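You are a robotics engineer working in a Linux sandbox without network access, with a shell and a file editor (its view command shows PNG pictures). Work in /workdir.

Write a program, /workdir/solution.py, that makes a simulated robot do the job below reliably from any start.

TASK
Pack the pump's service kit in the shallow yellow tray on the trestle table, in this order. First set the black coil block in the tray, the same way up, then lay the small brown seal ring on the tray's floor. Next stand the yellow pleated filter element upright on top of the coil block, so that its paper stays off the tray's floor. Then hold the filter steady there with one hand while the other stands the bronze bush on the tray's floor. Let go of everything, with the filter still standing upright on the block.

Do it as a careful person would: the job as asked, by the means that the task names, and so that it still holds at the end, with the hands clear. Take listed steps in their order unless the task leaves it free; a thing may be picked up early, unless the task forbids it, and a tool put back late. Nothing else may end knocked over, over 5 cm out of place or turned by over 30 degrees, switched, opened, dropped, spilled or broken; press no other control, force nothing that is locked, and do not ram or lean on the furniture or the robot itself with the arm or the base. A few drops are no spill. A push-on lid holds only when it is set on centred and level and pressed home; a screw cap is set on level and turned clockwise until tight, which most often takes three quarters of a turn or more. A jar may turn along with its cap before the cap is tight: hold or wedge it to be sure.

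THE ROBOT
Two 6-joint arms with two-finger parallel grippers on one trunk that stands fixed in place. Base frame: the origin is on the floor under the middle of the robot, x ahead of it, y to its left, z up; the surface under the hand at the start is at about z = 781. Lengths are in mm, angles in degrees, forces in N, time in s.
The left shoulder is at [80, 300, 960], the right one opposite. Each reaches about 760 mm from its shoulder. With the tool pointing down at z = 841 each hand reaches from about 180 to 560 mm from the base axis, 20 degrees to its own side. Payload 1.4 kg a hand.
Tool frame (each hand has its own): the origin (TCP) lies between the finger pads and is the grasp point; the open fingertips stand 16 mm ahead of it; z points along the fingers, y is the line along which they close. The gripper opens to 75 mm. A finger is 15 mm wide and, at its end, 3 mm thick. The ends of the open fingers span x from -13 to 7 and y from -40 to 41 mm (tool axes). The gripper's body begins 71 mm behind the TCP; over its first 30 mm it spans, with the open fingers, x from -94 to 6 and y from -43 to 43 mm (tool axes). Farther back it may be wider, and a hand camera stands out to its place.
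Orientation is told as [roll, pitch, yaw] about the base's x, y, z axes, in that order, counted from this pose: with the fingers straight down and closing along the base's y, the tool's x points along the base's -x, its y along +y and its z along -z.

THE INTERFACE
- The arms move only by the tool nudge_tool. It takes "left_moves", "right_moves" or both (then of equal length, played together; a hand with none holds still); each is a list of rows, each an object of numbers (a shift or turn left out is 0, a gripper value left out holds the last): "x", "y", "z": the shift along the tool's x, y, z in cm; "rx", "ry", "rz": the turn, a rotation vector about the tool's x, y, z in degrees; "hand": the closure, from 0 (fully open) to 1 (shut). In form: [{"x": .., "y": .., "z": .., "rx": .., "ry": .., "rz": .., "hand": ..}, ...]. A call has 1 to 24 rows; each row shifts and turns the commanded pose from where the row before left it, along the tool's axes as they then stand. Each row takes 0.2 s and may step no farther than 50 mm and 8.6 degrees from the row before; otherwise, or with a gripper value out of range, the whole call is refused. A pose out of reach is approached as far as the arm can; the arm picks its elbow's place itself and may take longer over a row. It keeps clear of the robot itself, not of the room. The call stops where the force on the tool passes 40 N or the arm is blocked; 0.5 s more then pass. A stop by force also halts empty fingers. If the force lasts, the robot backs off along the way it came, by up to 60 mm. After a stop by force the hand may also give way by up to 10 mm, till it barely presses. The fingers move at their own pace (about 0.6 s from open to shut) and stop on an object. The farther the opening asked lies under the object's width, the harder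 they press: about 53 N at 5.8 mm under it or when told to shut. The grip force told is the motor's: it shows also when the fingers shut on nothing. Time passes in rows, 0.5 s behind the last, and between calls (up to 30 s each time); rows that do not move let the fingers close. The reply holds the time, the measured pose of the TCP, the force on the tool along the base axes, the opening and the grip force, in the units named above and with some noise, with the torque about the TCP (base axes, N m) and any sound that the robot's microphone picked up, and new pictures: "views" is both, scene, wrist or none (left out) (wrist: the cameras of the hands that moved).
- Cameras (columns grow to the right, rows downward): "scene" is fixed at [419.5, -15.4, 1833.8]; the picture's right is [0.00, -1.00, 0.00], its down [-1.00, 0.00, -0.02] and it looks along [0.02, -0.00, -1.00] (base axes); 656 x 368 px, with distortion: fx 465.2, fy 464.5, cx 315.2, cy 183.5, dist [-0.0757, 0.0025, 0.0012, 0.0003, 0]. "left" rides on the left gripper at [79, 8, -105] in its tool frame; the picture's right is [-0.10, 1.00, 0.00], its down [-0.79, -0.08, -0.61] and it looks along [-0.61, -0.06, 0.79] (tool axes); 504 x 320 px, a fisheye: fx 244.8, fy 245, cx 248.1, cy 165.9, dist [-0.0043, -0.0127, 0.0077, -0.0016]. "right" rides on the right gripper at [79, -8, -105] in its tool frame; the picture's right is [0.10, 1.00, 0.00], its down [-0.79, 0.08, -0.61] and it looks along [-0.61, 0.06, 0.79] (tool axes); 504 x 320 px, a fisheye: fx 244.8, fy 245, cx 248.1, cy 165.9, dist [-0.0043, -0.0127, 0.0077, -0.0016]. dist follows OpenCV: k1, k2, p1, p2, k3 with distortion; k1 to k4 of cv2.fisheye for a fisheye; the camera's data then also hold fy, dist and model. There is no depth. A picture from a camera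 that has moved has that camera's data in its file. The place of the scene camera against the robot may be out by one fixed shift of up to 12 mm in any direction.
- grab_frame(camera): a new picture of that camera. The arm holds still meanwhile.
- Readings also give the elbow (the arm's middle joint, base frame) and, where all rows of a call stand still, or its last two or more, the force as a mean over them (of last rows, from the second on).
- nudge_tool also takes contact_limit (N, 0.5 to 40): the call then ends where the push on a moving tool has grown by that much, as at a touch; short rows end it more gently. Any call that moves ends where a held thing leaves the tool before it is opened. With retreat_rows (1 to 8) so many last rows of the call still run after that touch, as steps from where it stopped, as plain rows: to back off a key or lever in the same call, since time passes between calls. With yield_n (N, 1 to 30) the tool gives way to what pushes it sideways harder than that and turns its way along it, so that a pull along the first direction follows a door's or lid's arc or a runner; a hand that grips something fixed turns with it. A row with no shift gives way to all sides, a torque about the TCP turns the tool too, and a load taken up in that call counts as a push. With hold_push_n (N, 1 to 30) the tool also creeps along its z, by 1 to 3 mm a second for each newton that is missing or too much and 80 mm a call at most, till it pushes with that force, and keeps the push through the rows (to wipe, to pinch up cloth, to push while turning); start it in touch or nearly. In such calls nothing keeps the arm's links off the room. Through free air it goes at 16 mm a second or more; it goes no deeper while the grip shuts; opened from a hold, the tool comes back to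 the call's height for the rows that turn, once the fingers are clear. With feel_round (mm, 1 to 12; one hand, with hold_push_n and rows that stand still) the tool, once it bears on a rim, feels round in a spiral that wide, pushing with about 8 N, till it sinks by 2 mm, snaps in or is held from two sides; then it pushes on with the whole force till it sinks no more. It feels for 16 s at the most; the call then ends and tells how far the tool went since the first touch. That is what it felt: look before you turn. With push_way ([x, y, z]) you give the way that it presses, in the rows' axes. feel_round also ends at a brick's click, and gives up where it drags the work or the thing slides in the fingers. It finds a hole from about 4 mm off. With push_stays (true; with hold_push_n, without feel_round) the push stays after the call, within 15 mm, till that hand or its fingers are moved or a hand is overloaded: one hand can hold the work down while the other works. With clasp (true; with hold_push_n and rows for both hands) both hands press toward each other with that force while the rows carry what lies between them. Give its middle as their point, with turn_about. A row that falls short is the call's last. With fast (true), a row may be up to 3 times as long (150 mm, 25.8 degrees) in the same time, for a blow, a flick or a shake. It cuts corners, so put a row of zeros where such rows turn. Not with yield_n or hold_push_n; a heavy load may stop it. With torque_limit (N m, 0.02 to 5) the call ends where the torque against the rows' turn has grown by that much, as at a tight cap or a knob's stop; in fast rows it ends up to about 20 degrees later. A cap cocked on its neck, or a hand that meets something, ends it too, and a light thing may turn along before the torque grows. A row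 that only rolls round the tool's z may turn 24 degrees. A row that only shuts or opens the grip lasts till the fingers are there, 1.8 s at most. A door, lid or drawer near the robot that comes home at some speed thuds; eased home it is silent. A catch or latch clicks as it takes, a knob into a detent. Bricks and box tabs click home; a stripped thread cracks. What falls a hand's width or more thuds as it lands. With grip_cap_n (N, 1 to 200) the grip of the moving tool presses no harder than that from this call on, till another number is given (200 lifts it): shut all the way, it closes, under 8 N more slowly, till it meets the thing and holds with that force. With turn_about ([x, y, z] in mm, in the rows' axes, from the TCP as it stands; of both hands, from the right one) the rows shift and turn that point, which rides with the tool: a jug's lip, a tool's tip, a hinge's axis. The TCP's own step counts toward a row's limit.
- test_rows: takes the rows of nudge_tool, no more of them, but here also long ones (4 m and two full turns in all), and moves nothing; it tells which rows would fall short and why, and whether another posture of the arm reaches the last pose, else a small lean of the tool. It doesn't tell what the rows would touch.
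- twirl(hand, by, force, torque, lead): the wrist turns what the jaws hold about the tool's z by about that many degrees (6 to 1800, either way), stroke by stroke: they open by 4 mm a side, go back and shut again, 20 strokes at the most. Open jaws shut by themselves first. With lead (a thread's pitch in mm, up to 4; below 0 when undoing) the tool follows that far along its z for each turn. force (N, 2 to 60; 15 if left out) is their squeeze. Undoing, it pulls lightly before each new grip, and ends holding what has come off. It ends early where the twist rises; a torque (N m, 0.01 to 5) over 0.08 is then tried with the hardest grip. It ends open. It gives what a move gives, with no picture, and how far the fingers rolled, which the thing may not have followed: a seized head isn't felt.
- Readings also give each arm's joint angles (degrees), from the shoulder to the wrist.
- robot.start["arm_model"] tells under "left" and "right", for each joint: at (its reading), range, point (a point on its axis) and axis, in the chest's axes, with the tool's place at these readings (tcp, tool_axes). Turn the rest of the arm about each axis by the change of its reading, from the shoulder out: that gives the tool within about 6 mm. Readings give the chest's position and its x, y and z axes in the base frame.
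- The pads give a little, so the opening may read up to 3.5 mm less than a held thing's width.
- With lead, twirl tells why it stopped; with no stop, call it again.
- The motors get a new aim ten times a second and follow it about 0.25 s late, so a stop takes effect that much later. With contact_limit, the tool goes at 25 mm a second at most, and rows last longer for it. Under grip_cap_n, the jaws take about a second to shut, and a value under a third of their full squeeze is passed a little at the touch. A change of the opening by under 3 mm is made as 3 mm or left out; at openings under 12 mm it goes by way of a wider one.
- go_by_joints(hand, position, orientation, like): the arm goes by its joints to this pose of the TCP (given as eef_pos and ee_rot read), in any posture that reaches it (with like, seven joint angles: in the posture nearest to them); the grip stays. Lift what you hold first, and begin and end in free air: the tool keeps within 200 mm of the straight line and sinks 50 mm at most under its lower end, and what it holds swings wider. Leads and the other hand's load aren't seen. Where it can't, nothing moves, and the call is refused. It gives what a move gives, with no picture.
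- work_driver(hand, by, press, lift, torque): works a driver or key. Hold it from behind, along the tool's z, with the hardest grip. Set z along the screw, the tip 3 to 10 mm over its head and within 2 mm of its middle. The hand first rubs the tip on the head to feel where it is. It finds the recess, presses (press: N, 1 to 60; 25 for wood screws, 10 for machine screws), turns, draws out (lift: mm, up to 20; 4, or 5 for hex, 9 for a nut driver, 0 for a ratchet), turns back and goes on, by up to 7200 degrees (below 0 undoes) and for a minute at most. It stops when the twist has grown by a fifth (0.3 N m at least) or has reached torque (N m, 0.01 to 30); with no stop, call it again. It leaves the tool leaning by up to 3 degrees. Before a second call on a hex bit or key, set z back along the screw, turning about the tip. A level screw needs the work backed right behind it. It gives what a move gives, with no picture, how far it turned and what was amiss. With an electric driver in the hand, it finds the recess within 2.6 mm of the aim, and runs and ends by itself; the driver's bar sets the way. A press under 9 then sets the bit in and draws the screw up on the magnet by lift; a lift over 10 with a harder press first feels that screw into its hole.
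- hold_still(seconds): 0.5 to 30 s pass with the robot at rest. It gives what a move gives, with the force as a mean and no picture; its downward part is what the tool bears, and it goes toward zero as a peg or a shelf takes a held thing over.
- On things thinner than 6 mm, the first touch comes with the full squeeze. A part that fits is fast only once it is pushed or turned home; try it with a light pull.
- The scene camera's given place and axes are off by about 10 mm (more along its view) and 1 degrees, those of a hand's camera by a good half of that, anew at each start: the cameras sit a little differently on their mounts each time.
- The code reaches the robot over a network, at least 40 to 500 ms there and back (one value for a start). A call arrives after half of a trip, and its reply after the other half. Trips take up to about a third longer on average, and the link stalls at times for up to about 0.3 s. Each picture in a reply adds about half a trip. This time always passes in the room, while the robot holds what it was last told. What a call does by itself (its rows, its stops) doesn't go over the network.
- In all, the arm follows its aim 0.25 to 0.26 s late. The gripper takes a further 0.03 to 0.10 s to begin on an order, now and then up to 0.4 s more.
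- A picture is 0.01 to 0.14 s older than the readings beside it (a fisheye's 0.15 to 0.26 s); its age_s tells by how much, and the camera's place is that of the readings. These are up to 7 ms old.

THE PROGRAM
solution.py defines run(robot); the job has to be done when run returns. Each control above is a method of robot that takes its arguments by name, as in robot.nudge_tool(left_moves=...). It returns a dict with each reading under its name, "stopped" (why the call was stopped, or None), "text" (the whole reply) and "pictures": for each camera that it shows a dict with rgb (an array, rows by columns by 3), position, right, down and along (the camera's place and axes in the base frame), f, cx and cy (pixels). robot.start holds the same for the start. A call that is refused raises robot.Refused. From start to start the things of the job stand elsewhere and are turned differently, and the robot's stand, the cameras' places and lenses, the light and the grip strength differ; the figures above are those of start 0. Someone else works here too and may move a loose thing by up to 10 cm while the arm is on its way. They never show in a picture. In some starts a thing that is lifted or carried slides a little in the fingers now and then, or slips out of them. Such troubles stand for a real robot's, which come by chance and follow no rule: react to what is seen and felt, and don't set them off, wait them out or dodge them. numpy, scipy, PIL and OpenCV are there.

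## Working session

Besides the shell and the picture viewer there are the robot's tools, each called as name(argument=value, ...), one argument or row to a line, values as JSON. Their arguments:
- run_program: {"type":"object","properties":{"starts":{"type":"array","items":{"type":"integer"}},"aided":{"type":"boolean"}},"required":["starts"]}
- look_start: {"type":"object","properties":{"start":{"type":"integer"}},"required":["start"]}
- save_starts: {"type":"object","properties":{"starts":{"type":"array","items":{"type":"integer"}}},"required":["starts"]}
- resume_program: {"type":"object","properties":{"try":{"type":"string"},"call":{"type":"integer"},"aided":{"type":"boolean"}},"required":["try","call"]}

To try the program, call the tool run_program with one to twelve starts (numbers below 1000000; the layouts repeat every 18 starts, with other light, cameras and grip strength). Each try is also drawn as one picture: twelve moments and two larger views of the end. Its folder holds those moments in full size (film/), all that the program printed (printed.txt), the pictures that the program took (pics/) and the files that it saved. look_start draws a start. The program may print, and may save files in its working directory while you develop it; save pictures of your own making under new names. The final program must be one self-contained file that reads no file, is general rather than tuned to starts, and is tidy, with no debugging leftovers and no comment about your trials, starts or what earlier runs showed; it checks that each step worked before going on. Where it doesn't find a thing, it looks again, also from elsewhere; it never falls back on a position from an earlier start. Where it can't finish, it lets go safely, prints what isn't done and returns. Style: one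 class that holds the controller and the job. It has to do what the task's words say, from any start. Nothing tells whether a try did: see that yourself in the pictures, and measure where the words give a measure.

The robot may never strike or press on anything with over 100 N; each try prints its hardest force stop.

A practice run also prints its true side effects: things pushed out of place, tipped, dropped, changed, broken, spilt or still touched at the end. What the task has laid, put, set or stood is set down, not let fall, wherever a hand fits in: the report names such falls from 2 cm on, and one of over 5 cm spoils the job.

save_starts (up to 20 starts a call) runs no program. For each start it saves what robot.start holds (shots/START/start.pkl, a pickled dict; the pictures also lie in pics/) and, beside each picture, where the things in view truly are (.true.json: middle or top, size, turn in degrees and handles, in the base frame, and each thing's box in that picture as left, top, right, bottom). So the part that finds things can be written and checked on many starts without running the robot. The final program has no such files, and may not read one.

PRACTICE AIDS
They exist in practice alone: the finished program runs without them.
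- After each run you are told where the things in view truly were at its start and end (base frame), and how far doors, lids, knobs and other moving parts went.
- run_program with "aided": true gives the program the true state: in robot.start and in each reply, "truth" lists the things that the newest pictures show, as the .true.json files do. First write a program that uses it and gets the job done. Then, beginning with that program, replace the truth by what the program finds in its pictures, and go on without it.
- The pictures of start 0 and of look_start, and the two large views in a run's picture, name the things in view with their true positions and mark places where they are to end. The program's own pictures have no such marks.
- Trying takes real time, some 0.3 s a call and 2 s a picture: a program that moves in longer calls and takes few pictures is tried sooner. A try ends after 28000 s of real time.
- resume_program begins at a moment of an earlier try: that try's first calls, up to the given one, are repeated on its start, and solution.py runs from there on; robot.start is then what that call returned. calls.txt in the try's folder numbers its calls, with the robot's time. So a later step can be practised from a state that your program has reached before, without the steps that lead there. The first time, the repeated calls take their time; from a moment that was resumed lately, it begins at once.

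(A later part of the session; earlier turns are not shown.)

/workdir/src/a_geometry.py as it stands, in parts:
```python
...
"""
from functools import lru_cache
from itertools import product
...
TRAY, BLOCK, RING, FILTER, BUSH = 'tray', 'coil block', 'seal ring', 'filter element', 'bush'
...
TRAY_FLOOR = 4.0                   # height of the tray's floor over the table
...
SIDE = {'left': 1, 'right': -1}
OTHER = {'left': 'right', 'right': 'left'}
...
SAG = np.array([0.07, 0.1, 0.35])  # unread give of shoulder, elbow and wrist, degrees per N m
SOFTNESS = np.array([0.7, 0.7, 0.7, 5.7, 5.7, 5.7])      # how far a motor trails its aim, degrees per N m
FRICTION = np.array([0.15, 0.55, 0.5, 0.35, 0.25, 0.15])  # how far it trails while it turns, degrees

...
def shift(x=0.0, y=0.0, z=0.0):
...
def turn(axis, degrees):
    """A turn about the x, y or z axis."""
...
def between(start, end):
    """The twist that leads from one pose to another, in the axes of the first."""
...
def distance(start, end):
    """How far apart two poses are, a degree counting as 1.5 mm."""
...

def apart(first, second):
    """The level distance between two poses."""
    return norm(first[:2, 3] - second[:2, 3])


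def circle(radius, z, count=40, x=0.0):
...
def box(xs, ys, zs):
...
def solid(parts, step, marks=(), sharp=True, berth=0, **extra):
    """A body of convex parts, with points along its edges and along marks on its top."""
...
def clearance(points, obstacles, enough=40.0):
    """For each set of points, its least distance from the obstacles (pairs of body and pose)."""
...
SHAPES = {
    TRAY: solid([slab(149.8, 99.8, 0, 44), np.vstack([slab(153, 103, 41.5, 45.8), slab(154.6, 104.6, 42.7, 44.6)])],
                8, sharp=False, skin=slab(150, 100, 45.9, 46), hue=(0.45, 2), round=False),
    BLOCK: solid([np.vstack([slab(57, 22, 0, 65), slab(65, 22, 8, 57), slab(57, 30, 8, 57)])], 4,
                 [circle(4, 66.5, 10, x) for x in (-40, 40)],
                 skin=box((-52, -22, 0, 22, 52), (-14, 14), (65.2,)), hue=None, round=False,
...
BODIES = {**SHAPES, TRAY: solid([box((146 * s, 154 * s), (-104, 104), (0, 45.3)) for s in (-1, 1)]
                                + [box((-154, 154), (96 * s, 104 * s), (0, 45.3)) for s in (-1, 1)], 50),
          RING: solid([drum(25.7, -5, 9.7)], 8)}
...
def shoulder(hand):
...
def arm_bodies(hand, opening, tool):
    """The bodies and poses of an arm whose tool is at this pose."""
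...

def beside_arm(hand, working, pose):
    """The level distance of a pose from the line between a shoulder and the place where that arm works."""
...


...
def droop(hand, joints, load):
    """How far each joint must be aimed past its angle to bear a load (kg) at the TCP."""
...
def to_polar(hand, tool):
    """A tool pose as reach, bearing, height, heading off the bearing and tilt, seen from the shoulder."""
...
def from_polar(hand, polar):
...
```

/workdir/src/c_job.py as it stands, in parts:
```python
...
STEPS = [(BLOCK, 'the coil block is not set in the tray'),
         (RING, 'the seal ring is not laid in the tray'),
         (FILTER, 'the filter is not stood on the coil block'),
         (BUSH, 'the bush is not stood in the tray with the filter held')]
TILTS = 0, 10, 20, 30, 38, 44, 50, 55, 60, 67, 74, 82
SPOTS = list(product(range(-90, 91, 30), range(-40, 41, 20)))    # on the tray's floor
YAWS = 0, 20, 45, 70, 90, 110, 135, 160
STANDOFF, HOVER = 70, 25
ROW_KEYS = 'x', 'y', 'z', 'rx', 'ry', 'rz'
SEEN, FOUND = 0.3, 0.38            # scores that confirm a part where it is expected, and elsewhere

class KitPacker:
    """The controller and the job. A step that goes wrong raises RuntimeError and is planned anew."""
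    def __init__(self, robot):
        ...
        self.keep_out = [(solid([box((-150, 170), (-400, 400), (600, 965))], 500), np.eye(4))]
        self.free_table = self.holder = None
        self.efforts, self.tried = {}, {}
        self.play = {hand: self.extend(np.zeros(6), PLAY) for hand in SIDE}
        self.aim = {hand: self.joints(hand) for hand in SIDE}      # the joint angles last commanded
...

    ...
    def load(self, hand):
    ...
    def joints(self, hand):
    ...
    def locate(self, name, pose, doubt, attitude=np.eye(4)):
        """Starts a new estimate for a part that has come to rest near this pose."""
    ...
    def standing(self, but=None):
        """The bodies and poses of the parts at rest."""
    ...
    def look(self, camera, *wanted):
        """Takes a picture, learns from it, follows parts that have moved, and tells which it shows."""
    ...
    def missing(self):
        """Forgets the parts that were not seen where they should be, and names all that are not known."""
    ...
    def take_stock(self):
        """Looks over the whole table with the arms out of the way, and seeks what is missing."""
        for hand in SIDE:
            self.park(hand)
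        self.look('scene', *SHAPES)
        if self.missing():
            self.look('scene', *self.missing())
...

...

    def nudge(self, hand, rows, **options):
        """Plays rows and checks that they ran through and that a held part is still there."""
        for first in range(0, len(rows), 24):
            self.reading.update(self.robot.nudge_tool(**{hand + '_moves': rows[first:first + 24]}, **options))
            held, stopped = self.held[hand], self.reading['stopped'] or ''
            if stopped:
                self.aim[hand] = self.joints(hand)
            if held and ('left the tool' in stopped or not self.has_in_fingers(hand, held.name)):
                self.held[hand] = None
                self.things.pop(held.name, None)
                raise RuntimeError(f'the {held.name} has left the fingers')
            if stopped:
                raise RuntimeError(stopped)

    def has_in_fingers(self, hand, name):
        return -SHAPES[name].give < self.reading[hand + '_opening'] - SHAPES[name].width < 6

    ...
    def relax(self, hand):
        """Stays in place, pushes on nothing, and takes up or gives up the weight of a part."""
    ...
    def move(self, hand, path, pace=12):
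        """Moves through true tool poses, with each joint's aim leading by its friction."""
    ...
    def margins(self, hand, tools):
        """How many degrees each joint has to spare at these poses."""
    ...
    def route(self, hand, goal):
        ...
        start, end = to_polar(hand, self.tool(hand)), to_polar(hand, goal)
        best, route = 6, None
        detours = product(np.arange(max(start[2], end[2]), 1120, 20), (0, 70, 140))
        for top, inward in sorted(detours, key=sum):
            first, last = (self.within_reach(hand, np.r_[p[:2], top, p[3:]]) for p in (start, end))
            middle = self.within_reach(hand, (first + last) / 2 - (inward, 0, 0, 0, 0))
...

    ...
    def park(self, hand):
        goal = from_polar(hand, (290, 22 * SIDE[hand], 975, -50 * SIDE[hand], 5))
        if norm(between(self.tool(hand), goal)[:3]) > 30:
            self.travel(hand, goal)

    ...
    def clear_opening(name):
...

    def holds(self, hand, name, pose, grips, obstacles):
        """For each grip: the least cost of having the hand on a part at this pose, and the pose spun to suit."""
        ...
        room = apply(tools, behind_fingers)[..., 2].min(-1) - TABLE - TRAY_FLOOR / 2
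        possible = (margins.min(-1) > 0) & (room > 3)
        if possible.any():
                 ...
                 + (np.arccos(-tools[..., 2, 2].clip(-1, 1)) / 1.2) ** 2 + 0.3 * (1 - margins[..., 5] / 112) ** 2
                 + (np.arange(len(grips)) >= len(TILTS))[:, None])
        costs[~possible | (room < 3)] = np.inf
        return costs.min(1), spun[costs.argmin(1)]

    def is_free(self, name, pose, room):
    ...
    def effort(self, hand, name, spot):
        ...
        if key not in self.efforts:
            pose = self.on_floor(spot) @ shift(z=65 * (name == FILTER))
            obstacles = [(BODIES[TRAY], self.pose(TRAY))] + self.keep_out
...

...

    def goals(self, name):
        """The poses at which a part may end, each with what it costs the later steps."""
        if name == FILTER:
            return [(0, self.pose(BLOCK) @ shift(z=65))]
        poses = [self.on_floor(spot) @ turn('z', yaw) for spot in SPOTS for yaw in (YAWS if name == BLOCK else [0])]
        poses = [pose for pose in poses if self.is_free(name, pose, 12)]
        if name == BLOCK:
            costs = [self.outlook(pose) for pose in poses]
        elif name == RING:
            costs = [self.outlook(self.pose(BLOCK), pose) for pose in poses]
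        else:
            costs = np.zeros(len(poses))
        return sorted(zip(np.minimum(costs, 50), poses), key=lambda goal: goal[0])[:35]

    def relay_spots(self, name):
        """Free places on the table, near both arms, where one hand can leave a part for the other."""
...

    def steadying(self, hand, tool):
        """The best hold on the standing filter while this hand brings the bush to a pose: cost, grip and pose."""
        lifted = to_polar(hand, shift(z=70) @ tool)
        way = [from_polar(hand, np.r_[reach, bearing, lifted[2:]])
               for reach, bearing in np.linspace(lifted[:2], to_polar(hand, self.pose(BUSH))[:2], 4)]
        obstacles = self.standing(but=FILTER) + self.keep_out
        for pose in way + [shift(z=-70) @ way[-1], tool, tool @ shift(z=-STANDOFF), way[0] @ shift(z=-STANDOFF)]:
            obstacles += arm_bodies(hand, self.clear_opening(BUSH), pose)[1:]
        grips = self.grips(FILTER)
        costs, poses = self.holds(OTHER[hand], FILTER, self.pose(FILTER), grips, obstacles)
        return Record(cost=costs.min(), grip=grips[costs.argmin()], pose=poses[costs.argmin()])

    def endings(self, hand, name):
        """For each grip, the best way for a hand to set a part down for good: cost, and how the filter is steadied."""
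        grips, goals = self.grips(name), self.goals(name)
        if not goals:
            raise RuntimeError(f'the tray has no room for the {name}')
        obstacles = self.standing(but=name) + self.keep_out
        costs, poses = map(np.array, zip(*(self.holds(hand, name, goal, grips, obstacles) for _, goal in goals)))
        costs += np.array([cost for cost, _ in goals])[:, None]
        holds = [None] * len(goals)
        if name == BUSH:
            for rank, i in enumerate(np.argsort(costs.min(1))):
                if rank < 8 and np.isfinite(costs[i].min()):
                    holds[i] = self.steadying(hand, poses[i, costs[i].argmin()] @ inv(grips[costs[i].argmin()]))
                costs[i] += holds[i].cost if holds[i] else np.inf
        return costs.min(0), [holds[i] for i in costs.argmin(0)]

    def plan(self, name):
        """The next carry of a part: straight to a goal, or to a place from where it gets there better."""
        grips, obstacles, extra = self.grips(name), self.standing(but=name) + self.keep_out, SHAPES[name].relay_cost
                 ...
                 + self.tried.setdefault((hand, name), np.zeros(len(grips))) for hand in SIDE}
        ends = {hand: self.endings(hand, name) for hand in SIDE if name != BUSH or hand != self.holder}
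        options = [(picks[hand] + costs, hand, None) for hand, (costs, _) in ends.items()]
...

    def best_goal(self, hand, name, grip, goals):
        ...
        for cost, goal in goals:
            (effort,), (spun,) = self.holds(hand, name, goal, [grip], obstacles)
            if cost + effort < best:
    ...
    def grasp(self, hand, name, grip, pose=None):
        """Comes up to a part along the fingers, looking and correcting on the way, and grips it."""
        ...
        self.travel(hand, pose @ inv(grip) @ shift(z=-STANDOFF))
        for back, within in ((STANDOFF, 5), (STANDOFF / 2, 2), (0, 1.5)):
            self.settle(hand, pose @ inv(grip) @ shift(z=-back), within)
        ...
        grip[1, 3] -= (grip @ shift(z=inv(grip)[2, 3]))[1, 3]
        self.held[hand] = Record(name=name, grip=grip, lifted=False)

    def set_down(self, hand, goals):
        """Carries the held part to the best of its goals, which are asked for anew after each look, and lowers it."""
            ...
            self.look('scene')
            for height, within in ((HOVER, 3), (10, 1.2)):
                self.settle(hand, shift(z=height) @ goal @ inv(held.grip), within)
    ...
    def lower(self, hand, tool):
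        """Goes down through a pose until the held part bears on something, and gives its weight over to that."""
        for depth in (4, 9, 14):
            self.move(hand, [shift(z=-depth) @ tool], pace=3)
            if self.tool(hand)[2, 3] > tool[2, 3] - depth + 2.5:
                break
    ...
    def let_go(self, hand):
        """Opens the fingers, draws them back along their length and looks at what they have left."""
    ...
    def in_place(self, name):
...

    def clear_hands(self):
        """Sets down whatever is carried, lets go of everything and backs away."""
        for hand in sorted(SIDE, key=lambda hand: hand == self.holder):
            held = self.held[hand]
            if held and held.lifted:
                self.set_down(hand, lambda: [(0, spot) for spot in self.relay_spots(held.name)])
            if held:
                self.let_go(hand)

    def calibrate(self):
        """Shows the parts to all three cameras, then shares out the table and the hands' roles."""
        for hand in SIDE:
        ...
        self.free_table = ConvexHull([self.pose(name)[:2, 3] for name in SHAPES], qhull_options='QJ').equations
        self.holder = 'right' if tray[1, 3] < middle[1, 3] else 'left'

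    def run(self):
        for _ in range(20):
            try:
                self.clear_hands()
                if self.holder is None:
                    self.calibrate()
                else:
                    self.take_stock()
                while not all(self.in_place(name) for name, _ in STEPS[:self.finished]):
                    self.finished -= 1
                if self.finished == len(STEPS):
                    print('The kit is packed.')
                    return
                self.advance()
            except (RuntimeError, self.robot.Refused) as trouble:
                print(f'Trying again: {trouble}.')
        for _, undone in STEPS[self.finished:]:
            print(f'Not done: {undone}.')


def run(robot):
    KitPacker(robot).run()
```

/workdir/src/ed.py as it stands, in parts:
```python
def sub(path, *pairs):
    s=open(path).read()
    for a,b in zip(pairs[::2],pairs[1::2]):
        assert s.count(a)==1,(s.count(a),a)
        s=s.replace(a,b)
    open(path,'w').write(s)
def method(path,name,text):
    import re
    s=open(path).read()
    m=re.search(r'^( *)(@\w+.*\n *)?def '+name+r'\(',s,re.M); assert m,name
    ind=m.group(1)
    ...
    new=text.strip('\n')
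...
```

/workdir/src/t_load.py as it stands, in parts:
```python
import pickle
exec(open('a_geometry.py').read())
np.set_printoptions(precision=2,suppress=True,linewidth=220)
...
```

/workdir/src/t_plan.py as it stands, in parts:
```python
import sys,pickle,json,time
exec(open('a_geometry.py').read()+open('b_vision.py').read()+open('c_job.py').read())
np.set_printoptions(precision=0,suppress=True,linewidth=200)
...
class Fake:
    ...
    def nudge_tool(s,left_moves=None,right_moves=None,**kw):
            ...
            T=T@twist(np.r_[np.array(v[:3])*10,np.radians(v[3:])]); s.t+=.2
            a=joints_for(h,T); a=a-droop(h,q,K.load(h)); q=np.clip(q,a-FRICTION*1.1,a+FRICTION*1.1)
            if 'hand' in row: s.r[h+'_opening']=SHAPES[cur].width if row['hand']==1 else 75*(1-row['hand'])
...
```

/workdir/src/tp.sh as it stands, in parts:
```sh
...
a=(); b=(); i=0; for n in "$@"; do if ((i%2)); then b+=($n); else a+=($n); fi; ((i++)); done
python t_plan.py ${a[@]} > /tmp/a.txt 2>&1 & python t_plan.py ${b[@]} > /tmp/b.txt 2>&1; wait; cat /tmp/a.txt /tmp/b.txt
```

```bash
cd /workdir/src; cp c_job.py /tmp/c_job_v6.py; cp a_geometry.py /tmp/a_geometry_v6.py; export OMP_NUM_THREADS=1; PYTHONPATH=$PYTHONPATH:. python - <<'E'
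from ed import *
A,C='a_geometry.py','c_job.py'
sub(A,"SOFTNESS = np.array([0.7, 0.7, 0.7, 5.7, 5.7, 5.7])      #","SOFTNESS = np.array([0.7, 0.85, 0.7, 5.7, 5.7, 5.7])      #",
 "FRICTION = np.array([0.15, 0.55, 0.5, 0.35, 0.25, 0.15])  #","FRICTION = np.array([0.15, 0.7, 0.3, 0.25, 0.25, 0.15])   #")
method(A,'beside_arm','''
def beside_arm(hand, working, poses):
    """The level distance of poses from the line between a shoulder and where that arm works."""
    along, to_pose = ((p - shoulder(hand))[..., :2, 3] for p in (working, poses))
    part = (to_pose * along).sum(-1, keepdims=True) / (along * along).sum(-1, keepdims=True)
    return norm(to_pose - along * part.clip(0, 1), axis=-1)
''')
method(A,'apart','''
def apart(first, second):
    """The level distance between poses."""
    return norm(first[..., :2, 3] - second[..., :2, 3], axis=-1)
''')
sub(C,"SPOTS = list(product(range(-90, 91, 30), range(-40, 41, 20)))    # on the tray's floor",
 "SPOTS = np.array([shift(x, y, TRAY_FLOOR) for x in (-105, -85, -60, -30, 0, 30, 60, 85, 105) for y in (-50, -35, 0, 35, 50)])",
 "self.free_table = self.holder = None","self.free_table = None",
 "STANDOFF, HOVER = 70, 25\n","STANDOFF, HOVER = 70, 25\nPARKED = {hand: np.array([290, 22 * side, 975, -50 * side, 5]) for hand, side in SIDE.items()}    # polar\n",
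 "        goal = from_polar(hand, (290, 22 * SIDE[hand], 975, -50 * SIDE[hand], 5))\n","        goal = from_polar(hand, PARKED[hand])\n")
method(C,'nudge','''
    def nudge(self, hand, rows, **options):
        """Plays rows and checks that they ran through and that the held parts are still there."""
        for first in range(0, len(rows), 24):
            self.reading.update(self.robot.nudge_tool(**{hand + '_moves': rows[first:first + 24]}, **options))
            stopped = self.reading['stopped'] or ''
            if stopped:
                self.aim[hand] = self.joints(hand)
            for side, held in self.held.items():
                if held and (held.lifted and 'left the tool' in stopped or not self.has_in_fingers(side, held.name)):
                    held.lifted = False
                    self.things.pop(held.name, None)
                    stopped = f'the {held.name} has left the fingers'
            if stopped:
                raise RuntimeError(stopped)
''')
method(C,'settle','''
    def settle(self, hand, tool, within):
        """Moves straight to a pose and corrects until the soft arm is truly there, above all along the jaws' line."""
        for attempt in range(5):
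            miss = norm(between(self.tool(hand), tool) * [1, 2, 1, 86, 86, 86])
            if miss < within + attempt / 2:
                return
            self.move(hand, [tool])
        if distance(self.tool(hand), tool) > within + 7:
            raise RuntimeError(f'the {hand} arm does not get to its pose')
''')
sub(C,"def holds(self, hand, name, pose, grips, obstacles):","def holds(self, hand, name, pose, grips, obstacles, slack=0):",
"possible = (margins.min(-1) > 0) & (room > 3)","possible = (margins.min(-1) > -2 * slack) & (room > 3 - slack)",
"costs[~possible | (room < 3)] = np.inf","costs[~possible | (room < 3 - slack)] = np.inf",
"""                 + (np.arange(len(grips)) >= len(TILTS))[:, None])""","""                 + 4 * np.maximum(0, 1 - margins[..., 2] / 18) ** 2 + (np.arange(len(grips)) >= len(TILTS))[:, None])""",
"self.holds(hand, name, goal, [grip], obstacles)","self.holds(hand, name, goal, [grip], obstacles, slack=4)")
method(C,'effort','''
    def effort(self, hand, name):
        """The cost of having a hand on a part at each spot of the empty tray, the filter being at the block's height."""
        key = hand, name, self.things[TRAY].slots[0]
        if key not in self.efforts:
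            obstacles = [(BODIES[TRAY], self.pose(TRAY))] + self.keep_out
            poses = self.pose(TRAY) @ SPOTS @ shift(z=65 * (name == FILTER))
            self.efforts[key] = np.array([self.holds(hand, name, pose, self.grips(name), obstacles)[0].min()
                                          for pose in poses])
        return self.efforts[key]
''')
method(C,'on_floor','')
method(C,'outlook','''
    def outlook(self, block):
        """The cost of the steps that follow with the block at this pose, for each spot that the ring may get."""
        spots = self.pose(TRAY) @ SPOTS
        room = clearance(spots[:, None, :3, 3] + (0, 0, 20), [(BODIES[BLOCK], block)], 90.0)
        crowding = np.where(room > 40, ((90 - room) / 35) ** 2, np.inf)
        rings = crowding + np.minimum(*(self.effort(hand, RING) for hand in SIDE))
        bushes = np.inf
        for holder, helper in OTHER.items():
            hindrance = (np.maximum(0, 130 - beside_arm(holder, block, spots)) ** 2
                         + np.maximum(0, 170 - beside_arm(helper, spots, block)) ** 2) / 45 ** 2
            crossing = np.maximum(0, 70 - SIDE[holder] * (block - spots)[:, 1, 3]) / 15
            fetching = self.fetch_first(helper, block) * (1 + SHAPES[BUSH].relay_cost)
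            holding = self.effort(holder, FILTER)[apart(spots, block).argmin()]
            bushes = np.minimum(bushes, crowding + hindrance + crossing + fetching + holding + 2 * self.effort(helper, BUSH))
        return rings + np.where(apart(spots[:, None], spots) > 65, bushes, np.inf).min(1)

    def fetch_first(self, hand, place):
        """Whether the bush lies where this hand cannot get at it once the other arm is at this place."""
        return SIDE[hand] * (self.pose(BUSH) - place)[1, 3] < 0
''')
method(C,'goals','''
    def goals(self, name):
        """The poses at which a part may end, each with what it costs the later steps."""
        if name == FILTER:
            return [(0, self.pose(BLOCK) @ shift(z=65))]
        poses = self.pose(TRAY) @ SPOTS
        if name == BLOCK:
            poses = [pose @ turn('z', yaw) for pose in poses for yaw in YAWS]
            goals = [(self.outlook(pose).min(), pose) for pose in poses if self.is_free(name, pose, 12)]
        else:
            costs = self.outlook(self.pose(BLOCK)) if name == RING else np.zeros(len(poses))
            goals = [(cost, pose) for cost, pose in zip(costs, poses) if self.is_free(name, pose, 12)]
        return sorted(((min(cost, 50), pose) for cost, pose in goals), key=lambda goal: goal[0])[:35]
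''')
method(C,'steadying','''
    def steadying(self, hand, tool):
        """The best hold on the standing filter while this hand brings the bush to a pose."""
        early = self.fetch_first(hand, self.pose(FILTER))
        origin = PARKED[hand] if early else to_polar(hand, self.pose(BUSH))
        lifted = to_polar(hand, shift(z=70) @ tool)
        way = [from_polar(hand, np.r_[place, lifted[2:]]) for place in np.linspace(lifted[:2], origin[:2], 4)]
        obstacles = self.standing(but=FILTER) + self.keep_out
        for pose in way + [shift(z=-70) @ way[-1], tool, tool @ shift(z=-STANDOFF), way[0] @ shift(z=-STANDOFF)]:
            obstacles += arm_bodies(hand, self.clear_opening(BUSH), pose)[1:]
        grips = self.grips(FILTER)
        costs, poses = self.holds(OTHER[hand], FILTER, self.pose(FILTER), grips, obstacles)
        return Record(cost=costs.min() + early, early=early, grip=grips[costs.argmin()], pose=poses[costs.argmin()])
''')
sub(C," for hand in SIDE if name != BUSH or hand != self.holder}"," for hand in SIDE}",
"((STANDOFF, 5), (STANDOFF / 2, 2), (0, 1.5))","((STANDOFF, 8), (STANDOFF / 2, 6), (0, 3.5))",
"((HOVER, 3), (10, 1.2))","((HOVER, 8), (10, 3.5))",
"for depth in (4, 9, 14):","for depth in (6, 12, 18):","- depth + 2.5:","- depth + 5:",
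"Record(name=name, grip=grip, lifted=False)","Record(name=name, grip=grip, origin=pose, lifted=False)",
"        self.holder = 'right' if tray[1, 3] < middle[1, 3] else 'left'\n","",
"Shows the parts to all three cameras, then shares out the table and the hands' roles.","Shows the parts to all three cameras and marks which side of the tray is free to work on.")
method(C,'advance','''
    def pick_up(self, hand, name, grip):
        self.grasp(hand, name, grip)
        tool = self.tool(hand)
        self.held[hand].lifted = True
        self.relax(hand)
        self.move(hand, [shift(z=HOVER) @ tool], pace=6)
        self.look(hand)

    def advance(self):
        """Makes one carry toward the first step that is not yet done."""
        name = STEPS[self.finished][0]
        leg = self.plan(name)
        hand, holder, steadying = leg.hand, OTHER[leg.hand], leg.steadying
        if steadying:
            if steadying.early:
                self.pick_up(hand, name, leg.grip)
                self.park(hand)
            self.grasp(holder, FILTER, steadying.grip, steadying.pose)
            self.relax(holder)
        if not self.held[hand]:
            self.pick_up(hand, name, leg.grip)
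        self.set_down(hand, lambda: self.goals(name) if leg.relay is None else [(0, leg.relay)])
        self.let_go(hand)
        if steadying:
            self.park(hand)
            self.let_go(holder)
        self.finished += leg.relay is None
''')
method(C,'clear_hands','''
    def clear_hands(self):
        """Lets go of what stands, puts back what is carried, and takes the arms out of the way."""
        for hand in sorted(SIDE, key=lambda hand: bool(self.load(hand))):
            held = self.held[hand]
            if held and held.lifted:
                self.set_down(hand, lambda: [(0, held.origin)] + [(2, spot) for spot in self.relay_spots(held.name)])
            if held:
                self.let_go(hand)
            self.park(hand)
''')
sub(C,'''        """Looks over the whole table with the arms out of the way, and seeks what is missing."""
        for hand in SIDE:
            self.park(hand)
''','''        """Looks over the whole table and seeks what is missing."""
''','''        for hand in SIDE:
            self.park(hand)
        self.look('scene', *SHAPES)
        parts =''','''        self.look('scene', *SHAPES)
        parts =''')
method(C,'run','''
    def run(self):
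        troubles = RuntimeError, self.robot.Refused
        for _ in range(18):
            try:
                self.clear_hands()
                if self.free_table is None:
                    self.calibrate()
                else:
                    self.take_stock()
                while not all(self.in_place(name) for name, _ in STEPS[:self.finished]):
                    self.finished -= 1
                if self.finished == len(STEPS):
                    print('The kit is packed.')
                    return
                self.advance()
            except troubles as trouble:
                print(f'Trying again: {trouble}.')
        try:
            self.clear_hands()
        except troubles as trouble:
            print(f'The hands are not clear: {trouble}.')
        for _, undone in STEPS[self.finished:]:
            print(f'Not done: {undone}.')
''')
E
tail -45 c_job.py; time bash tp.sh 0 1 3 8 11 12
```

```text
                self.set_down(hand, lambda: [(0, held.origin)] + [(2, spot) for spot in self.relay_spots(held.name)])
            if held:
                self.let_go(hand)
            self.park(hand)

    def calibrate(self):
        """Shows the parts to all three cameras and marks which side of the tray is free to work on."""
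        self.look('scene', *SHAPES)
        parts = [self.pose(name) for name in self.things if name != TRAY]
        middle = np.mean(parts, 0) if parts else shift(500, 0)
        for hand in SIDE:
            self.survey(hand, to_polar(hand, middle)[1])
        self.take_stock()
        tray = self.pose(TRAY)
        outward = -np.sign((inv(tray) @ middle)[1, 3])
        self.keep_out.append((solid([box((-260, 260), (130 * outward, 420 * outward), (0, 120))], 500), tray))
        self.free_table = ConvexHull([self.pose(name)[:2, 3] for name in SHAPES], qhull_options='QJ').equations

    def run(self):
        troubles = RuntimeError, self.robot.Refused
        for _ in range(18):
            try:
                self.clear_hands()
                if self.free_table is None:
                    self.calibrate()
                else:
                    self.take_stock()
                while not all(self.in_place(name) for name, _ in STEPS[:self.finished]):
                    self.finished -= 1
                if self.finished == len(STEPS):
                    print('The kit is packed.')
                    return
                self.advance()
            except troubles as trouble:
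                print(f'Trying again: {trouble}.')
        try:
            self.clear_hands()
        except troubles as trouble:
            print(f'The hands are not clear: {trouble}.')
        for _, undone in STEPS[self.finished:]:
            print(f'Not done: {undone}.')


def run(robot):
    KitPacker(robot).run()
0 R:coil r498 h36 t20 > r530 h-26 [-21.  35.] | L:seal r421 h0 t10 > r468 h0 RELAY | R:seal r544 h0 t44 > r646 h0 [105. -35.] | R:filt r645 h0 t50 > r523 h0 [-30.  35.] | L:bush r583 h0 t30 > r499 h0 RELAY | R:bush r510 h0 t30L:filt r732 h-15 t82 > r577 h15 [ 31. -50.] |  > r732 h-15 [-30.  35.] | The kit is packed.
[19s] 3 L:coil r419 h-17 t44 > r470 h47 RELAY | R:coil r636 h-16 t50 > r525 h-34 [ 70. -32.] | L:seal r549 h0 t30 > r438 h0 RELAY | R:seal r526 h0 t20 > r374 h-30 [-85. -35.] | R:filt r645 h0 t50 > r516 h0 [ 60. -35.] | R:filt r515 h44 t44L:bush r698 h0 t55 > r557 h30 [-59.  34.] |  > r515 h44 [ 59. -35.] | The kit is packed.
[30s] 11 R:coil r560 h31 t30 > r571 h-16 [ 40. -33.] | R:seal r589 h0 t30 > r449 h-30 [-85. -35.] | L:filt r593 h0 t67 > r704 h0 [ 31. -36.] | R:filt r562 h44 t50L:bush r528 h0 t30 > r568 h15 [-85.  34.] |  > r562 h44 [ 30. -35.] | The kit is packed.
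[20s] 1 R:coil r541 h-61 t38 > r575 h21 [71. -0.] | R:seal r487 h0 t20 > r418 h30 [-85.  35.] | R:filt r648 h0 t50 > r566 h0 [60. -0.] | L:bush r573 h0 t30 > r433 h0 RELAY | R:bush r485 h0 t20L:filt r728 h-15 t82 > r402 h0 [-105.  -35.] |  > r728 h-15 [59. -0.] | The kit is packed.
[21s] 8 R:coil r513 h40 t20 > r500 h-12 [ 69. -33.] | L:seal r387 h0 t10 > r483 h0 RELAY | R:seal r528 h0 t20 > r349 h-30 [-85. -35.] | R:filt r719 h-30 t82 > r489 h-30 [ 60. -35.] | R:filt r493 h44 t38L:bush r661 h0 t50 > r589 h45 [-59.  35.] |  > r493 h44 [ 60. -35.] | The kit is packed.
[32s] 12 R:coil r529 h-31 t30 > r560 h-17 [68.  6.] | L:seal r455 h0 t38 > r593 h15 [-85. -35.] | L:filt r683 h0 t74 > r723 h0 [61. -1.] | R:filt r551 h29 t38L:bush r567 h0 t30 > r572 h15 [-84.  35.] |  > r551 h29 [59. -0.] | The kit is packed.
[22s] 
real	1m15.480s
user	2m21.474s
sys	0m2.773s
```

```bash
cd /workdir/src; export OMP_NUM_THREADS=1; PYTHONPATH=$PYTHONPATH:. python - <<'E'
from ed import *
A,C='a_geometry.py','c_job.py'
sub(C,"SPOTS = np.array([shift(x, y, TRAY_FLOOR) for x in (-105, -85, -60, -30, 0, 30, 60, 85, 105) for y in (-50, -35, 0, 35, 50)])",
"SPOTS = np.array([shift(x, y, TRAY_FLOOR) for x in (-105, -88, -60, -30, 0, 30, 60, 88, 105)\n                  for y in (-55, -40, -20, 0, 20, 40, 55)])",
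"for pose in poses if self.is_free(name, pose, 12)]\n        else","for pose in poses if self.is_free(name, pose, 20)]\n        else",
"key=lambda goal: goal[0])[:35]","key=lambda goal: goal[0])[:45]")
E
time bash tp.sh $(seq 0 17)
```

```text
0 R:coil r498 h36 t20 > r531 h-7 [-21.  41.] | L:seal r421 h0 t10 > r468 h0 RELAY | R:seal r544 h0 t44 > r646 h0 [105. -20.] | R:filt r645 h0 t50 > r523 h0 [-30.  40.] | L:bush r583 h0 t30 > r499 h0 RELAY | R:bush r510 h0 t30L:filt r723 h-15 t82 > r576 h15 [ 31. -40.] |  > r723 h-15 [-30.  40.] | The kit is packed.
[28s] 2 R:coil r444 h38 t10 > r424 h-3 [ 67. -20.] | L:seal r461 h45 t10 > r429 h0 RELAY | R:seal r443 h0 t10 > r268 h-15 [-88. -20.] | R:filt r576 h0 t38 > r417 h0 [ 60. -20.] | R:filt r417 h44 t30L:bush r634 h0 t44 > r589 h-30 [-59.  38.] |  > r417 h44 [ 60. -20.] | The kit is packed.
[44s] 4 R:coil r534 h-21 t20 > r508 h-9 [ 69. -38.] | L:seal r388 h0 t10 > r442 h-15 RELAY | R:seal r526 h15 t20 > r357 h-15 [-88. -20.] | L:filt r624 h0 t55 > r649 h0 [ 60. -41.] | R:filt r500 h44 t44L:bush r624 h0 t38 > r511 h-30 [-60.  39.] |  > r500 h44 [ 59. -40.] | The kit is packed.
[63s] 6 R:coil r496 h-34 t20 > r472 h-3 [ 69. -40.] | L:seal r363 h0 t10 > r442 h0 RELAY | R:seal r526 h0 t20 > r316 h-15 [-88. -20.] | L:filt r716 h14 t67 > r676 h0 [ 60. -41.] | R:filt r464 h29 t30L:bush r530 h0 t20 > r519 h0 [-88.  54.] |  > r464 h29 [ 60. -40.] | The kit is packed.
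[55s] 8 R:coil r513 h40 t20 > r504 h-13 [ 69. -18.] | L:seal r387 h0 t10 > r483 h0 RELAY | R:seal r528 h0 t20 > r351 h-30 [-88. -20.] | R:filt r719 h-30 t82 > r492 h-30 [ 60. -20.] | R:filt r496 h44 t44L:bush r658 h0 t50 > r584 h45 [-59.  40.] |  > r496 h44 [ 60. -20.] | The kit is packed.
[48s] 10 R:coil r536 h-51 t30 > r489 h-20 [ 70. -17.] | R:seal r484 h0 t20 > r343 h-30 [-88. -20.] | L:filt r653 h0 t50 > r622 h0 [ 60. -21.] | R:filt r478 h60 t60L:bush r580 h0 t30 > r475 h-45 [-88.  40.] |  > r478 h60 [ 59. -20.] | The kit is packed.
[53s] 12 R:coil r529 h-31 t30 > r548 h-35 [ 68. -15.] | L:seal r455 h0 t38 > r610 h15 [-60. -20.] | L:filt r683 h0 t74 > r730 h0 [ 61. -21.] | R:filt r539 h29 t38L:bush r567 h0 t30 > r551 h15 [-104.   40.] |  > r539 h29 [ 60. -20.] | The kit is packed.
[34s] 14 R:coil r474 h-72 t20 > r473 h-12 [ 69. -18.] | L:seal r291 h0 t10 > r410 h0 RELAY | R:seal r464 h0 t10 > r321 h-15 [-88. -20.] | L:filt r634 h0 t60 > r659 h0 [ 60. -21.] | Trying again: no hand can take the bush to its place.
Trying again: no hand can take the bush to its place.
Trying again: no hand can take the bush to its place.
[88s] 16 R:coil r490 h-12 t20 > r407 h-19 [ 69. -18.] | L:seal r416 h15 t20 > r512 h-30 [-88. -20.] | L:filt r461 h0 t44 > r594 h0 [ 60. -21.] | R:filt r398 h44 t30L:bush r527 h0 t20 > r447 h-15 [-88.  55.] |  > r398 h44 [ 60. -20.] | The kit is packed.
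[58s] 1 R:coil r541 h-61 t38 > r575 h0 [71. 20.] | R:seal r487 h0 t20 > r442 h0 [-60.  20.] | R:filt r648 h0 t50 > r565 h0 [60. 19.] | L:bush r573 h0 t30 > r494 h0 RELAY | R:bush r470 h0 t10L:filt r712 h-29 t82 > r403 h0 [-105.  -40.] |  > r712 h-29 [59. 19.] | The kit is packed.
[32s] 3 L:coil r419 h-17 t44 > r470 h47 RELAY | R:coil r636 h-16 t50 > r529 h-15 [ 70. -18.] | L:seal r549 h0 t30 > r438 h0 RELAY | R:seal r526 h0 t20 > r376 h-30 [-88. -20.] | R:filt r645 h0 t50 > r520 h0 [ 60. -20.] | R:filt r519 h44 t38L:bush r698 h0 t55 > r554 h45 [-60.  39.] |  > r519 h44 [ 59. -20.] | The kit is packed.
[46s] 5 R:coil r532 h32 t30 > r557 h-14 [ 70. -18.] | L:seal r304 h0 t10 > r442 h0 RELAY | R:seal r526 h0 t20 > r403 h-30 [-88. -20.] | R:filt r705 h0 t67 > r548 h0 [ 60. -20.] | R:filt r548 h44 t44L:bush r429 h0 t30 > r550 h-45 [-88.  55.] |  > r548 h44 [ 59. -20.] | The kit is packed.
[37s] 7 R:coil r489 h-36 t20 > r516 h-11 [ 69. -39.] | L:seal r433 h0 t10 > r401 h45 RELAY | R:seal r527 h0 t20 > r368 h-15 [-88. -20.] | R:filt r528 h15 t30 > r509 h0 [ 60. -41.] | R:filt r509 h44 t44L:bush r658 h0 t50 > r596 h-30 [-29.  19.] |  > r509 h44 [ 59. -40.] | The kit is packed.
[52s] 9 L:coil r507 h-15 t20 > r468 h34 RELAY | R:coil r509 h-41 t20 > r502 h-12 [ 69. -19.] | R:seal r563 h0 t30 > r347 h-15 [-88. -20.] | L:filt r701 h0 t67 > r681 h0 [ 60. -21.] | R:filt r495 h59 t50L:bush r588 h-45 t44 > r554 h60 [-60.  40.] | Trying again: the left arm finds no clear way.
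Trying again: the left arm finds no clear way.
Trying again: the left arm finds no clear way.
[46s] 11 R:coil r560 h31 t30 > r575 h-18 [ 40. -17.] | R:seal r589 h0 t30 > r452 h-30 [-88. -20.] | L:filt r593 h0 t67 > r695 h0 [ 31. -21.] | R:filt r567 h44 t50L:bush r528 h0 t30 > r562 h0 [-88.  40.] |  > r567 h44 [ 30. -20.] | The kit is packed.
[29s] 13 R:coil r499 h-46 t20 > r530 h-6 [ 69. -39.] | L:seal r470 h0 t20 > r481 h0 RELAY | R:seal r528 h0 t20 > r376 h-15 [-88. -20.] | L:filt r676 h14 t67 > r702 h0 [ 61. -41.] | R:filt r522 h44 t38L:bush r497 h0 t30 > r546 h-45 [-88.  39.] |  > r522 h44 [ 60. -40.] | The kit is packed.
[43s] 15 R:coil r512 h-12 t20 > r449 h-2 [ 69. -39.] | L:seal r455 h0 t10 > r483 h0 RELAY | R:seal r528 h0 t20 > r291 h0 [-88. -20.] | R:filt r660 h-14 t55 > r441 h0 [ 60. -40.] | R:filt r440 h15 t20L:bush r563 h0 t30 > r557 h-15 [-88.  40.] |  > r440 h15 [ 60. -40.] | The kit is packed.
[46s] 17 R:coil r473 h85 t20 > r520 h-8 [ 69. -19.] | R:seal r572 h0 t30 > r388 h-15 [-60. -20.] | R:filt r618 h0 t44 > r512 h0 [ 60. -20.] | R:filt r512 h44 t38L:bush r647 h0 t44 > r615 h-30 [-59.  39.] |  > r512 h44 [ 59. -20.] | The kit is packed.
[34s] 
real	7m50.915s
user	13m43.924s
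sys	0m6.182s
```

```bash
cd /workdir/src; export OMP_NUM_THREADS=1; PYTHONPATH=$PYTHONPATH:. python - <<'E'
from ed import *
A,C='a_geometry.py','c_job.py'
sub(A,"from functools import lru_cache","from contextlib import suppress\nfrom copy import copy\nfrom functools import lru_cache")
method(A,'beside_arm','')
sub(C,"""SPOTS = np.array([shift(x, y, TRAY_FLOOR) for x in (-105, -88, -60, -30, 0, 30, 60, 88, 105)
                  for y in (-55, -40, -20, 0, 20, 40, 55)])
YAWS = 0, 20, 45, 70, 90, 110, 135, 160
""","""BLOCK_SPOTS = [shift(x, y, TRAY_FLOOR) for x in (-60, -30, 0, 30, 60) for y in (-38, 38)]
SPOTS = [shift(x, y, TRAY_FLOOR) for x in (-105, -88, -60, -30, 0, 30, 60, 95) for y in (-55, -40, -15, 15, 40, 55)]
""","self.efforts, self.tried = {}, {}","self.foreseen, self.tried = {}, {}",
"""        detours = product(np.arange(max(start[2], end[2]), 1120, 20), (0, 70, 140))
        for top, inward in sorted(detours, key=sum):
""","""        low, high = sorted([start[2], end[2]])
        detours = product(np.r_[np.arange(high, 1120, 20), np.arange(high - 30, low, -30)], (0, 70, 140))
        for top, inward in sorted(detours, key=lambda detour: abs(detour[0] - high) + detour[1]):
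""","best, route = 6, None","best, route = 2, None")
method(C,'effort','')
method(C,'fetch_first','')
method(C,'outlook','''
    def foresee(self, spot):
        """With the block at this spot of the tray: the cost of the last step, and the spot that the bush then gets."""
        key = self.things[TRAY].slots[0], *np.round(spot[:2, 3] / 15)
        if key not in self.foreseen:
            tray, future = self.pose(TRAY), copy(self)
            future.things = {TRAY: self.things[TRAY]}
            future.locate(BLOCK, tray @ spot, 1)
            future.locate(FILTER, tray @ spot @ shift(z=65), 1)
            hand = 'left' if tray[1, 1] * spot[1, 3] < 0 else 'right'
            costs, holds = future.endings(hand, BUSH)
            fetching = self.holds(hand, BUSH, self.pose(BUSH), self.grips(BUSH), [])[0].min()
            cost = min(50, costs.min() + min(fetching, 1 + SHAPES[BUSH].relay_cost))
            self.foreseen[key] = cost, (inv(tray) @ holds[costs.argmin()].goal if cost < 50 else spot)
        return self.foreseen[key]
''')
method(C,'goals','''
    def goals(self, name):
        """The poses at which a part may end, each with what it costs the later steps."""
        if name == FILTER:
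            return [(0, self.pose(BLOCK) @ shift(z=65))]
        tray = self.pose(TRAY)
        spots = [spot for spot in (BLOCK_SPOTS if name == BLOCK else SPOTS) if self.is_free(name, tray @ spot, 12)]
        if name == BLOCK:
            return [(self.foresee(spot)[0], tray @ spot) for spot in spots]
        if name == RING:
            _, bush = self.foresee(inv(tray) @ self.pose(BLOCK))
            return [((max(0, 100 - apart(spot, bush)) / 20) ** 2, tray @ spot) for spot in spots]
        return [(0, tray @ spot) for spot in spots]
''')
method(C,'steadying','''
    def steadying(self, hand, goal, grip):
        """The best hold on the standing filter while this hand comes from its side to set the bush at a goal."""
        tool = goal @ inv(grip)
        lifted = to_polar(hand, shift(z=70) @ tool)
        way = [from_polar(hand, np.r_[place, lifted[2:]]) for place in np.linspace(lifted[:2], PARKED[hand][:2], 6)[:2]]
        obstacles = self.standing(but=FILTER) + self.keep_out
        for pose in way + [tool, tool @ shift(z=-STANDOFF), way[0] @ shift(z=-STANDOFF)]:
            obstacles += arm_bodies(hand, self.clear_opening(BUSH), pose)[1:]
        grips = self.grips(FILTER)
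        costs, poses = self.holds(OTHER[hand], FILTER, self.pose(FILTER), grips, obstacles)
        return Record(cost=costs.min(), grip=grips[costs.argmin()], pose=poses[costs.argmin()], goal=goal)
''')
method(C,'endings','''
    def endings(self, hand, name):
        """For each grip, the best way for a hand to set a part down for good: cost, and how the filter is steadied."""
        grips, goals = self.grips(name), self.goals(name)
        if not goals:
            raise RuntimeError(f'the tray has no room for the {name}')
        obstacles = self.standing(but=name) + self.keep_out
        costs, poses = map(np.array, zip(*(self.holds(hand, name, goal, grips, obstacles) for _, goal in goals)))
        costs += np.array([cost for cost, _ in goals])[:, None]
        holds, best = [None] * len(goals), np.inf
        if name == BUSH:
            for i in np.argsort(costs.min(1)):
                if costs[i].min() < best:
                    holds[i] = self.steadying(hand, poses[i, costs[i].argmin()], grips[costs[i].argmin()])
                costs[i] += holds[i].cost if holds[i] else np.inf
                best = min(best, costs[i].min())
        return costs.min(0), [holds[i] for i in costs.argmin(0)]
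''')
sub(C,"            if steadying.early:\n","            if SIDE[hand] * (self.pose(BUSH) - self.pose(FILTER))[1, 3] < 200:      # the holding arm would bar the way\n")
method(C,'clear_hands','''
    def clear_hand(self, hand):
        """Puts back what is carried, lets go and takes the arm out of the way."""
        held = self.held[hand]
        if held and held.lifted:
            self.set_down(hand, lambda: [(0, held.origin)] + [(2, spot) for spot in self.relay_spots(held.name)])
        if held:
            self.let_go(hand)
        self.park(hand)

    def clear_hands(self):
        """Clears both hands; one that is hemmed in gets a second turn after the other."""
        for hand in SIDE:
            with suppress(RuntimeError):
                self.clear_hand(hand)
        for hand in SIDE:
            self.clear_hand(hand)
''')
s=open('t_plan.py').read()
s=s.replace("a=a-droop(h,q,K.load(h));","a=a-droop(h,q,K.load(h)); a=a if K.load(h) or s.r[h+'_opening']!=60 or cur!=BLOCK or not K.held[h] else q;")
open('t_plan.py','w').write(s)
E
time bash tp.sh 0 1 9 14 4 12
```

```text
0 R:coil r498 h36 t20 > r522 h1 [-26. -38.] | L:seal r421 h0 t10 > r468 h0 RELAY | R:seal r544 h0 t44 > r640 h0 [95. 40.] | R:filt r645 h0 t50 > r519 h0 [-30. -38.] | R:filt r518 h44 t38L:bush r577 h0 t55 > r684 h0 [-87.  38.] |  > r518 h44 [-31. -38.] | The kit is packed.
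[28s] 9 L:coil r507 h-15 t38 > r561 h50 [-58.  34.] | R:seal r563 h0 t30 > r546 h45 [95. 55.] | L:filt r701 h0 t67 > r558 h0 [-60.  38.] | R:bush r571 h-45 t38L:filt r557 h-29 t55 > r522 h0 [ 96. -40.] |  > r557 h-29 [-61.  38.] | The kit is packed.
[108s] 4 R:coil r534 h-21 t20 > r386 h-12 [-57. -37.] | L:seal r386 h0 t20 > r510 h-30 [-60.  40.] | L:filt r624 h0 t44 > r581 h0 [-60. -39.] | R:filt r383 h0 t38L:bush r623 h0 t44 > r604 h-30 [61. 14.] |  > r383 h0 [-60. -38.] | The kit is packed.
[119s] 1 R:coil r541 h-61 t38 > r572 h5 [ 65. -39.] | R:seal r486 h0 t30 > r533 h-60 [30. 40.] | R:filt r648 h0 t50 > r568 h0 [ 60. -38.] | R:filt r567 h44 t50L:bush r573 h0 t38 > r616 h-15 [-87.  38.] |  > r567 h44 [ 59. -38.] | The kit is packed.
[73s] 14 R:coil r474 h-72 t20 > r465 h-10 [ 64. -37.] | L:seal r289 h-45 t30 > r570 h-30 [-0. 40.] | L:filt r634 h0 t60 > r673 h0 [ 60. -39.] | L:bush r635 h-15 t44R:filt r461 h29 t30 > r537 h-45 [-95.  14.] |  > r461 h29 [ 59. -38.] | The kit is packed.
[105s] 12 R:coil r529 h-31 t20 > r493 h-49 [-58.  41.] | L:seal r455 h0 t38 > r593 h30 [-88. -40.] | L:filt r683 h0 t60 > r598 h0 [-59.  37.] | R:bush r621 h-30 t44L:filt r597 h-29 t50 > r601 h0 [96. 41.] |  > r597 h-29 [-60.  38.] | The kit is packed.
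[81s] 
real	4m19.476s
user	8m27.303s
sys	0m3.867s
```

```bash
cd /workdir/src; export OMP_NUM_THREADS=1; PYTHONPATH=$PYTHONPATH:. python - <<'E'
from ed import *
A,C='a_geometry.py','c_job.py'
sub(C,"""        holds, best = [None] * len(goals), np.inf
        if name == BUSH:
            for i in np.argsort(costs.min(1)):
                if costs[i].min() < best:
""","""        holds, best = [None] * len(goals), np.inf
        if name == BUSH:
            unhindered = self.holds(OTHER[hand], FILTER, self.pose(FILTER), self.grips(FILTER), [])[0].min()
            for i in np.argsort(costs.min(1)):
                if costs[i].min() + unhindered + 0.3 < best:
""","future.things = {TRAY: self.things[TRAY]}","future.things = {name: self.things[name] for name in (TRAY, BUSH)}",
"costs.min() + min(fetching, 1 + SHAPES[BUSH].relay_cost))","costs.min() + min(fetching, SHAPES[BUSH].relay_cost) + future.fetch_first(hand))",
"            if SIDE[hand] * (self.pose(BUSH) - self.pose(FILTER))[1, 3] < 200:      # the holding arm would bar the way\n","            if self.fetch_first(hand):\n",
"    def goals(self, name):",'''    def fetch_first(self, hand):
        """Whether the arm that holds the filter would bar this hand's way to the bush."""
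        return SIDE[hand] * (self.pose(BUSH) - self.pose(FILTER))[1, 3] < 200

    def goals(self, name):''')
E
cat > t_opt.py <<'E'
import sys
src=open('t_plan.py').read().split('for i in map')[0]; exec(src)
for i in map(int,sys.argv[1:]):
    s,tr=layout(i); K=KitPacker(Fake(s))
    for n in tr: K.locate(n,tr[n],1)
    tray=K.pose(TRAY); sg=np.sign(tray[0,0]); t0=time.time()
    K.keep_out.append((solid([box((-260, 260), (-130*sg, -420*sg), (0, 120))], 500), tray))
    print(i,' '.join('%s %.1f %s|'%(sp[:2,3]*sg,K.foresee(sp)[0],K.foresee(sp)[1][:2,3]*sg) for sp in BLOCK_SPOTS),'%.0fs'%(time.time()-t0),flush=True)
E
(python t_opt.py 0 9  > /tmp/a.txt 2>&1 &  python t_opt.py 1 12 > /tmp/b.txt 2>&1; wait; cat /tmp/a.txt /tmp/b.txt)
```

```text
0 [-60. -38.] 7.2 [-88.  40.]| [-60.  38.] 6.4 [ 30. -40.]| [-30. -38.] 5.5 [-88.  40.]| [-30.  38.] 8.8 [ 60. -40.]| [  0. -38.] 5.2 [-88.  40.]| [ 0. 38.] 50.0 [ 0. 38.]| [ 30. -38.] 5.3 [-88.  40.]| [30. 38.] 50.0 [30. 38.]| [ 60. -38.] 5.4 [-88.  40.]| [60. 38.] 50.0 [60. 38.]| 18s
9 [-60. -38.] 3.0 [60. 15.]| [-60.  38.] 2.4 [ 95. -40.]| [-30. -38.] 3.7 [30. 40.]| [-30.  38.] 2.6 [ 95. -15.]| [  0. -38.] 4.9 [60. 40.]| [ 0. 38.] 3.0 [ 95. -40.]| [ 30. -38.] 4.0 [-105.   55.]| [30. 38.] 3.1 [-88. -40.]| [ 60. -38.] 2.2 [-88.  40.]| [60. 38.] 2.5 [-88. -15.]| 83s
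1 [-60. -38.] 3.9 [ 0. 40.]| [-60.  38.] 5.5 [ 60. -40.]| [-30. -38.] 4.8 [-60.  55.]| [-30.  38.] 5.5 [-105.  -40.]| [  0. -38.] 4.6 [-60.  55.]| [ 0. 38.] 5.8 [-105.  -40.]| [ 30. -38.] 3.6 [-88.  40.]| [30. 38.] 5.3 [-105.  -40.]| [ 60. -38.] 2.6 [-60.  15.]| [60. 38.] 4.8 [-105.  -40.]| 56s
12 [-60. -38.] 4.7 [-30.  40.]| [-60.  38.] 2.2 [ 95. -15.]| [-30. -38.] 4.5 [-88.  40.]| [-30.  38.] 3.0 [ 95. -40.]| [  0. -38.] 3.3 [-105.   55.]| [ 0. 38.] 4.9 [ 95. -40.]| [ 30. -38.] 2.0 [-88.  40.]| [30. 38.] 5.2 [-105.  -55.]| [ 60. -38.] 1.2 [-88.  15.]| [60. 38.] 4.1 [-88. -40.]| 67s
```

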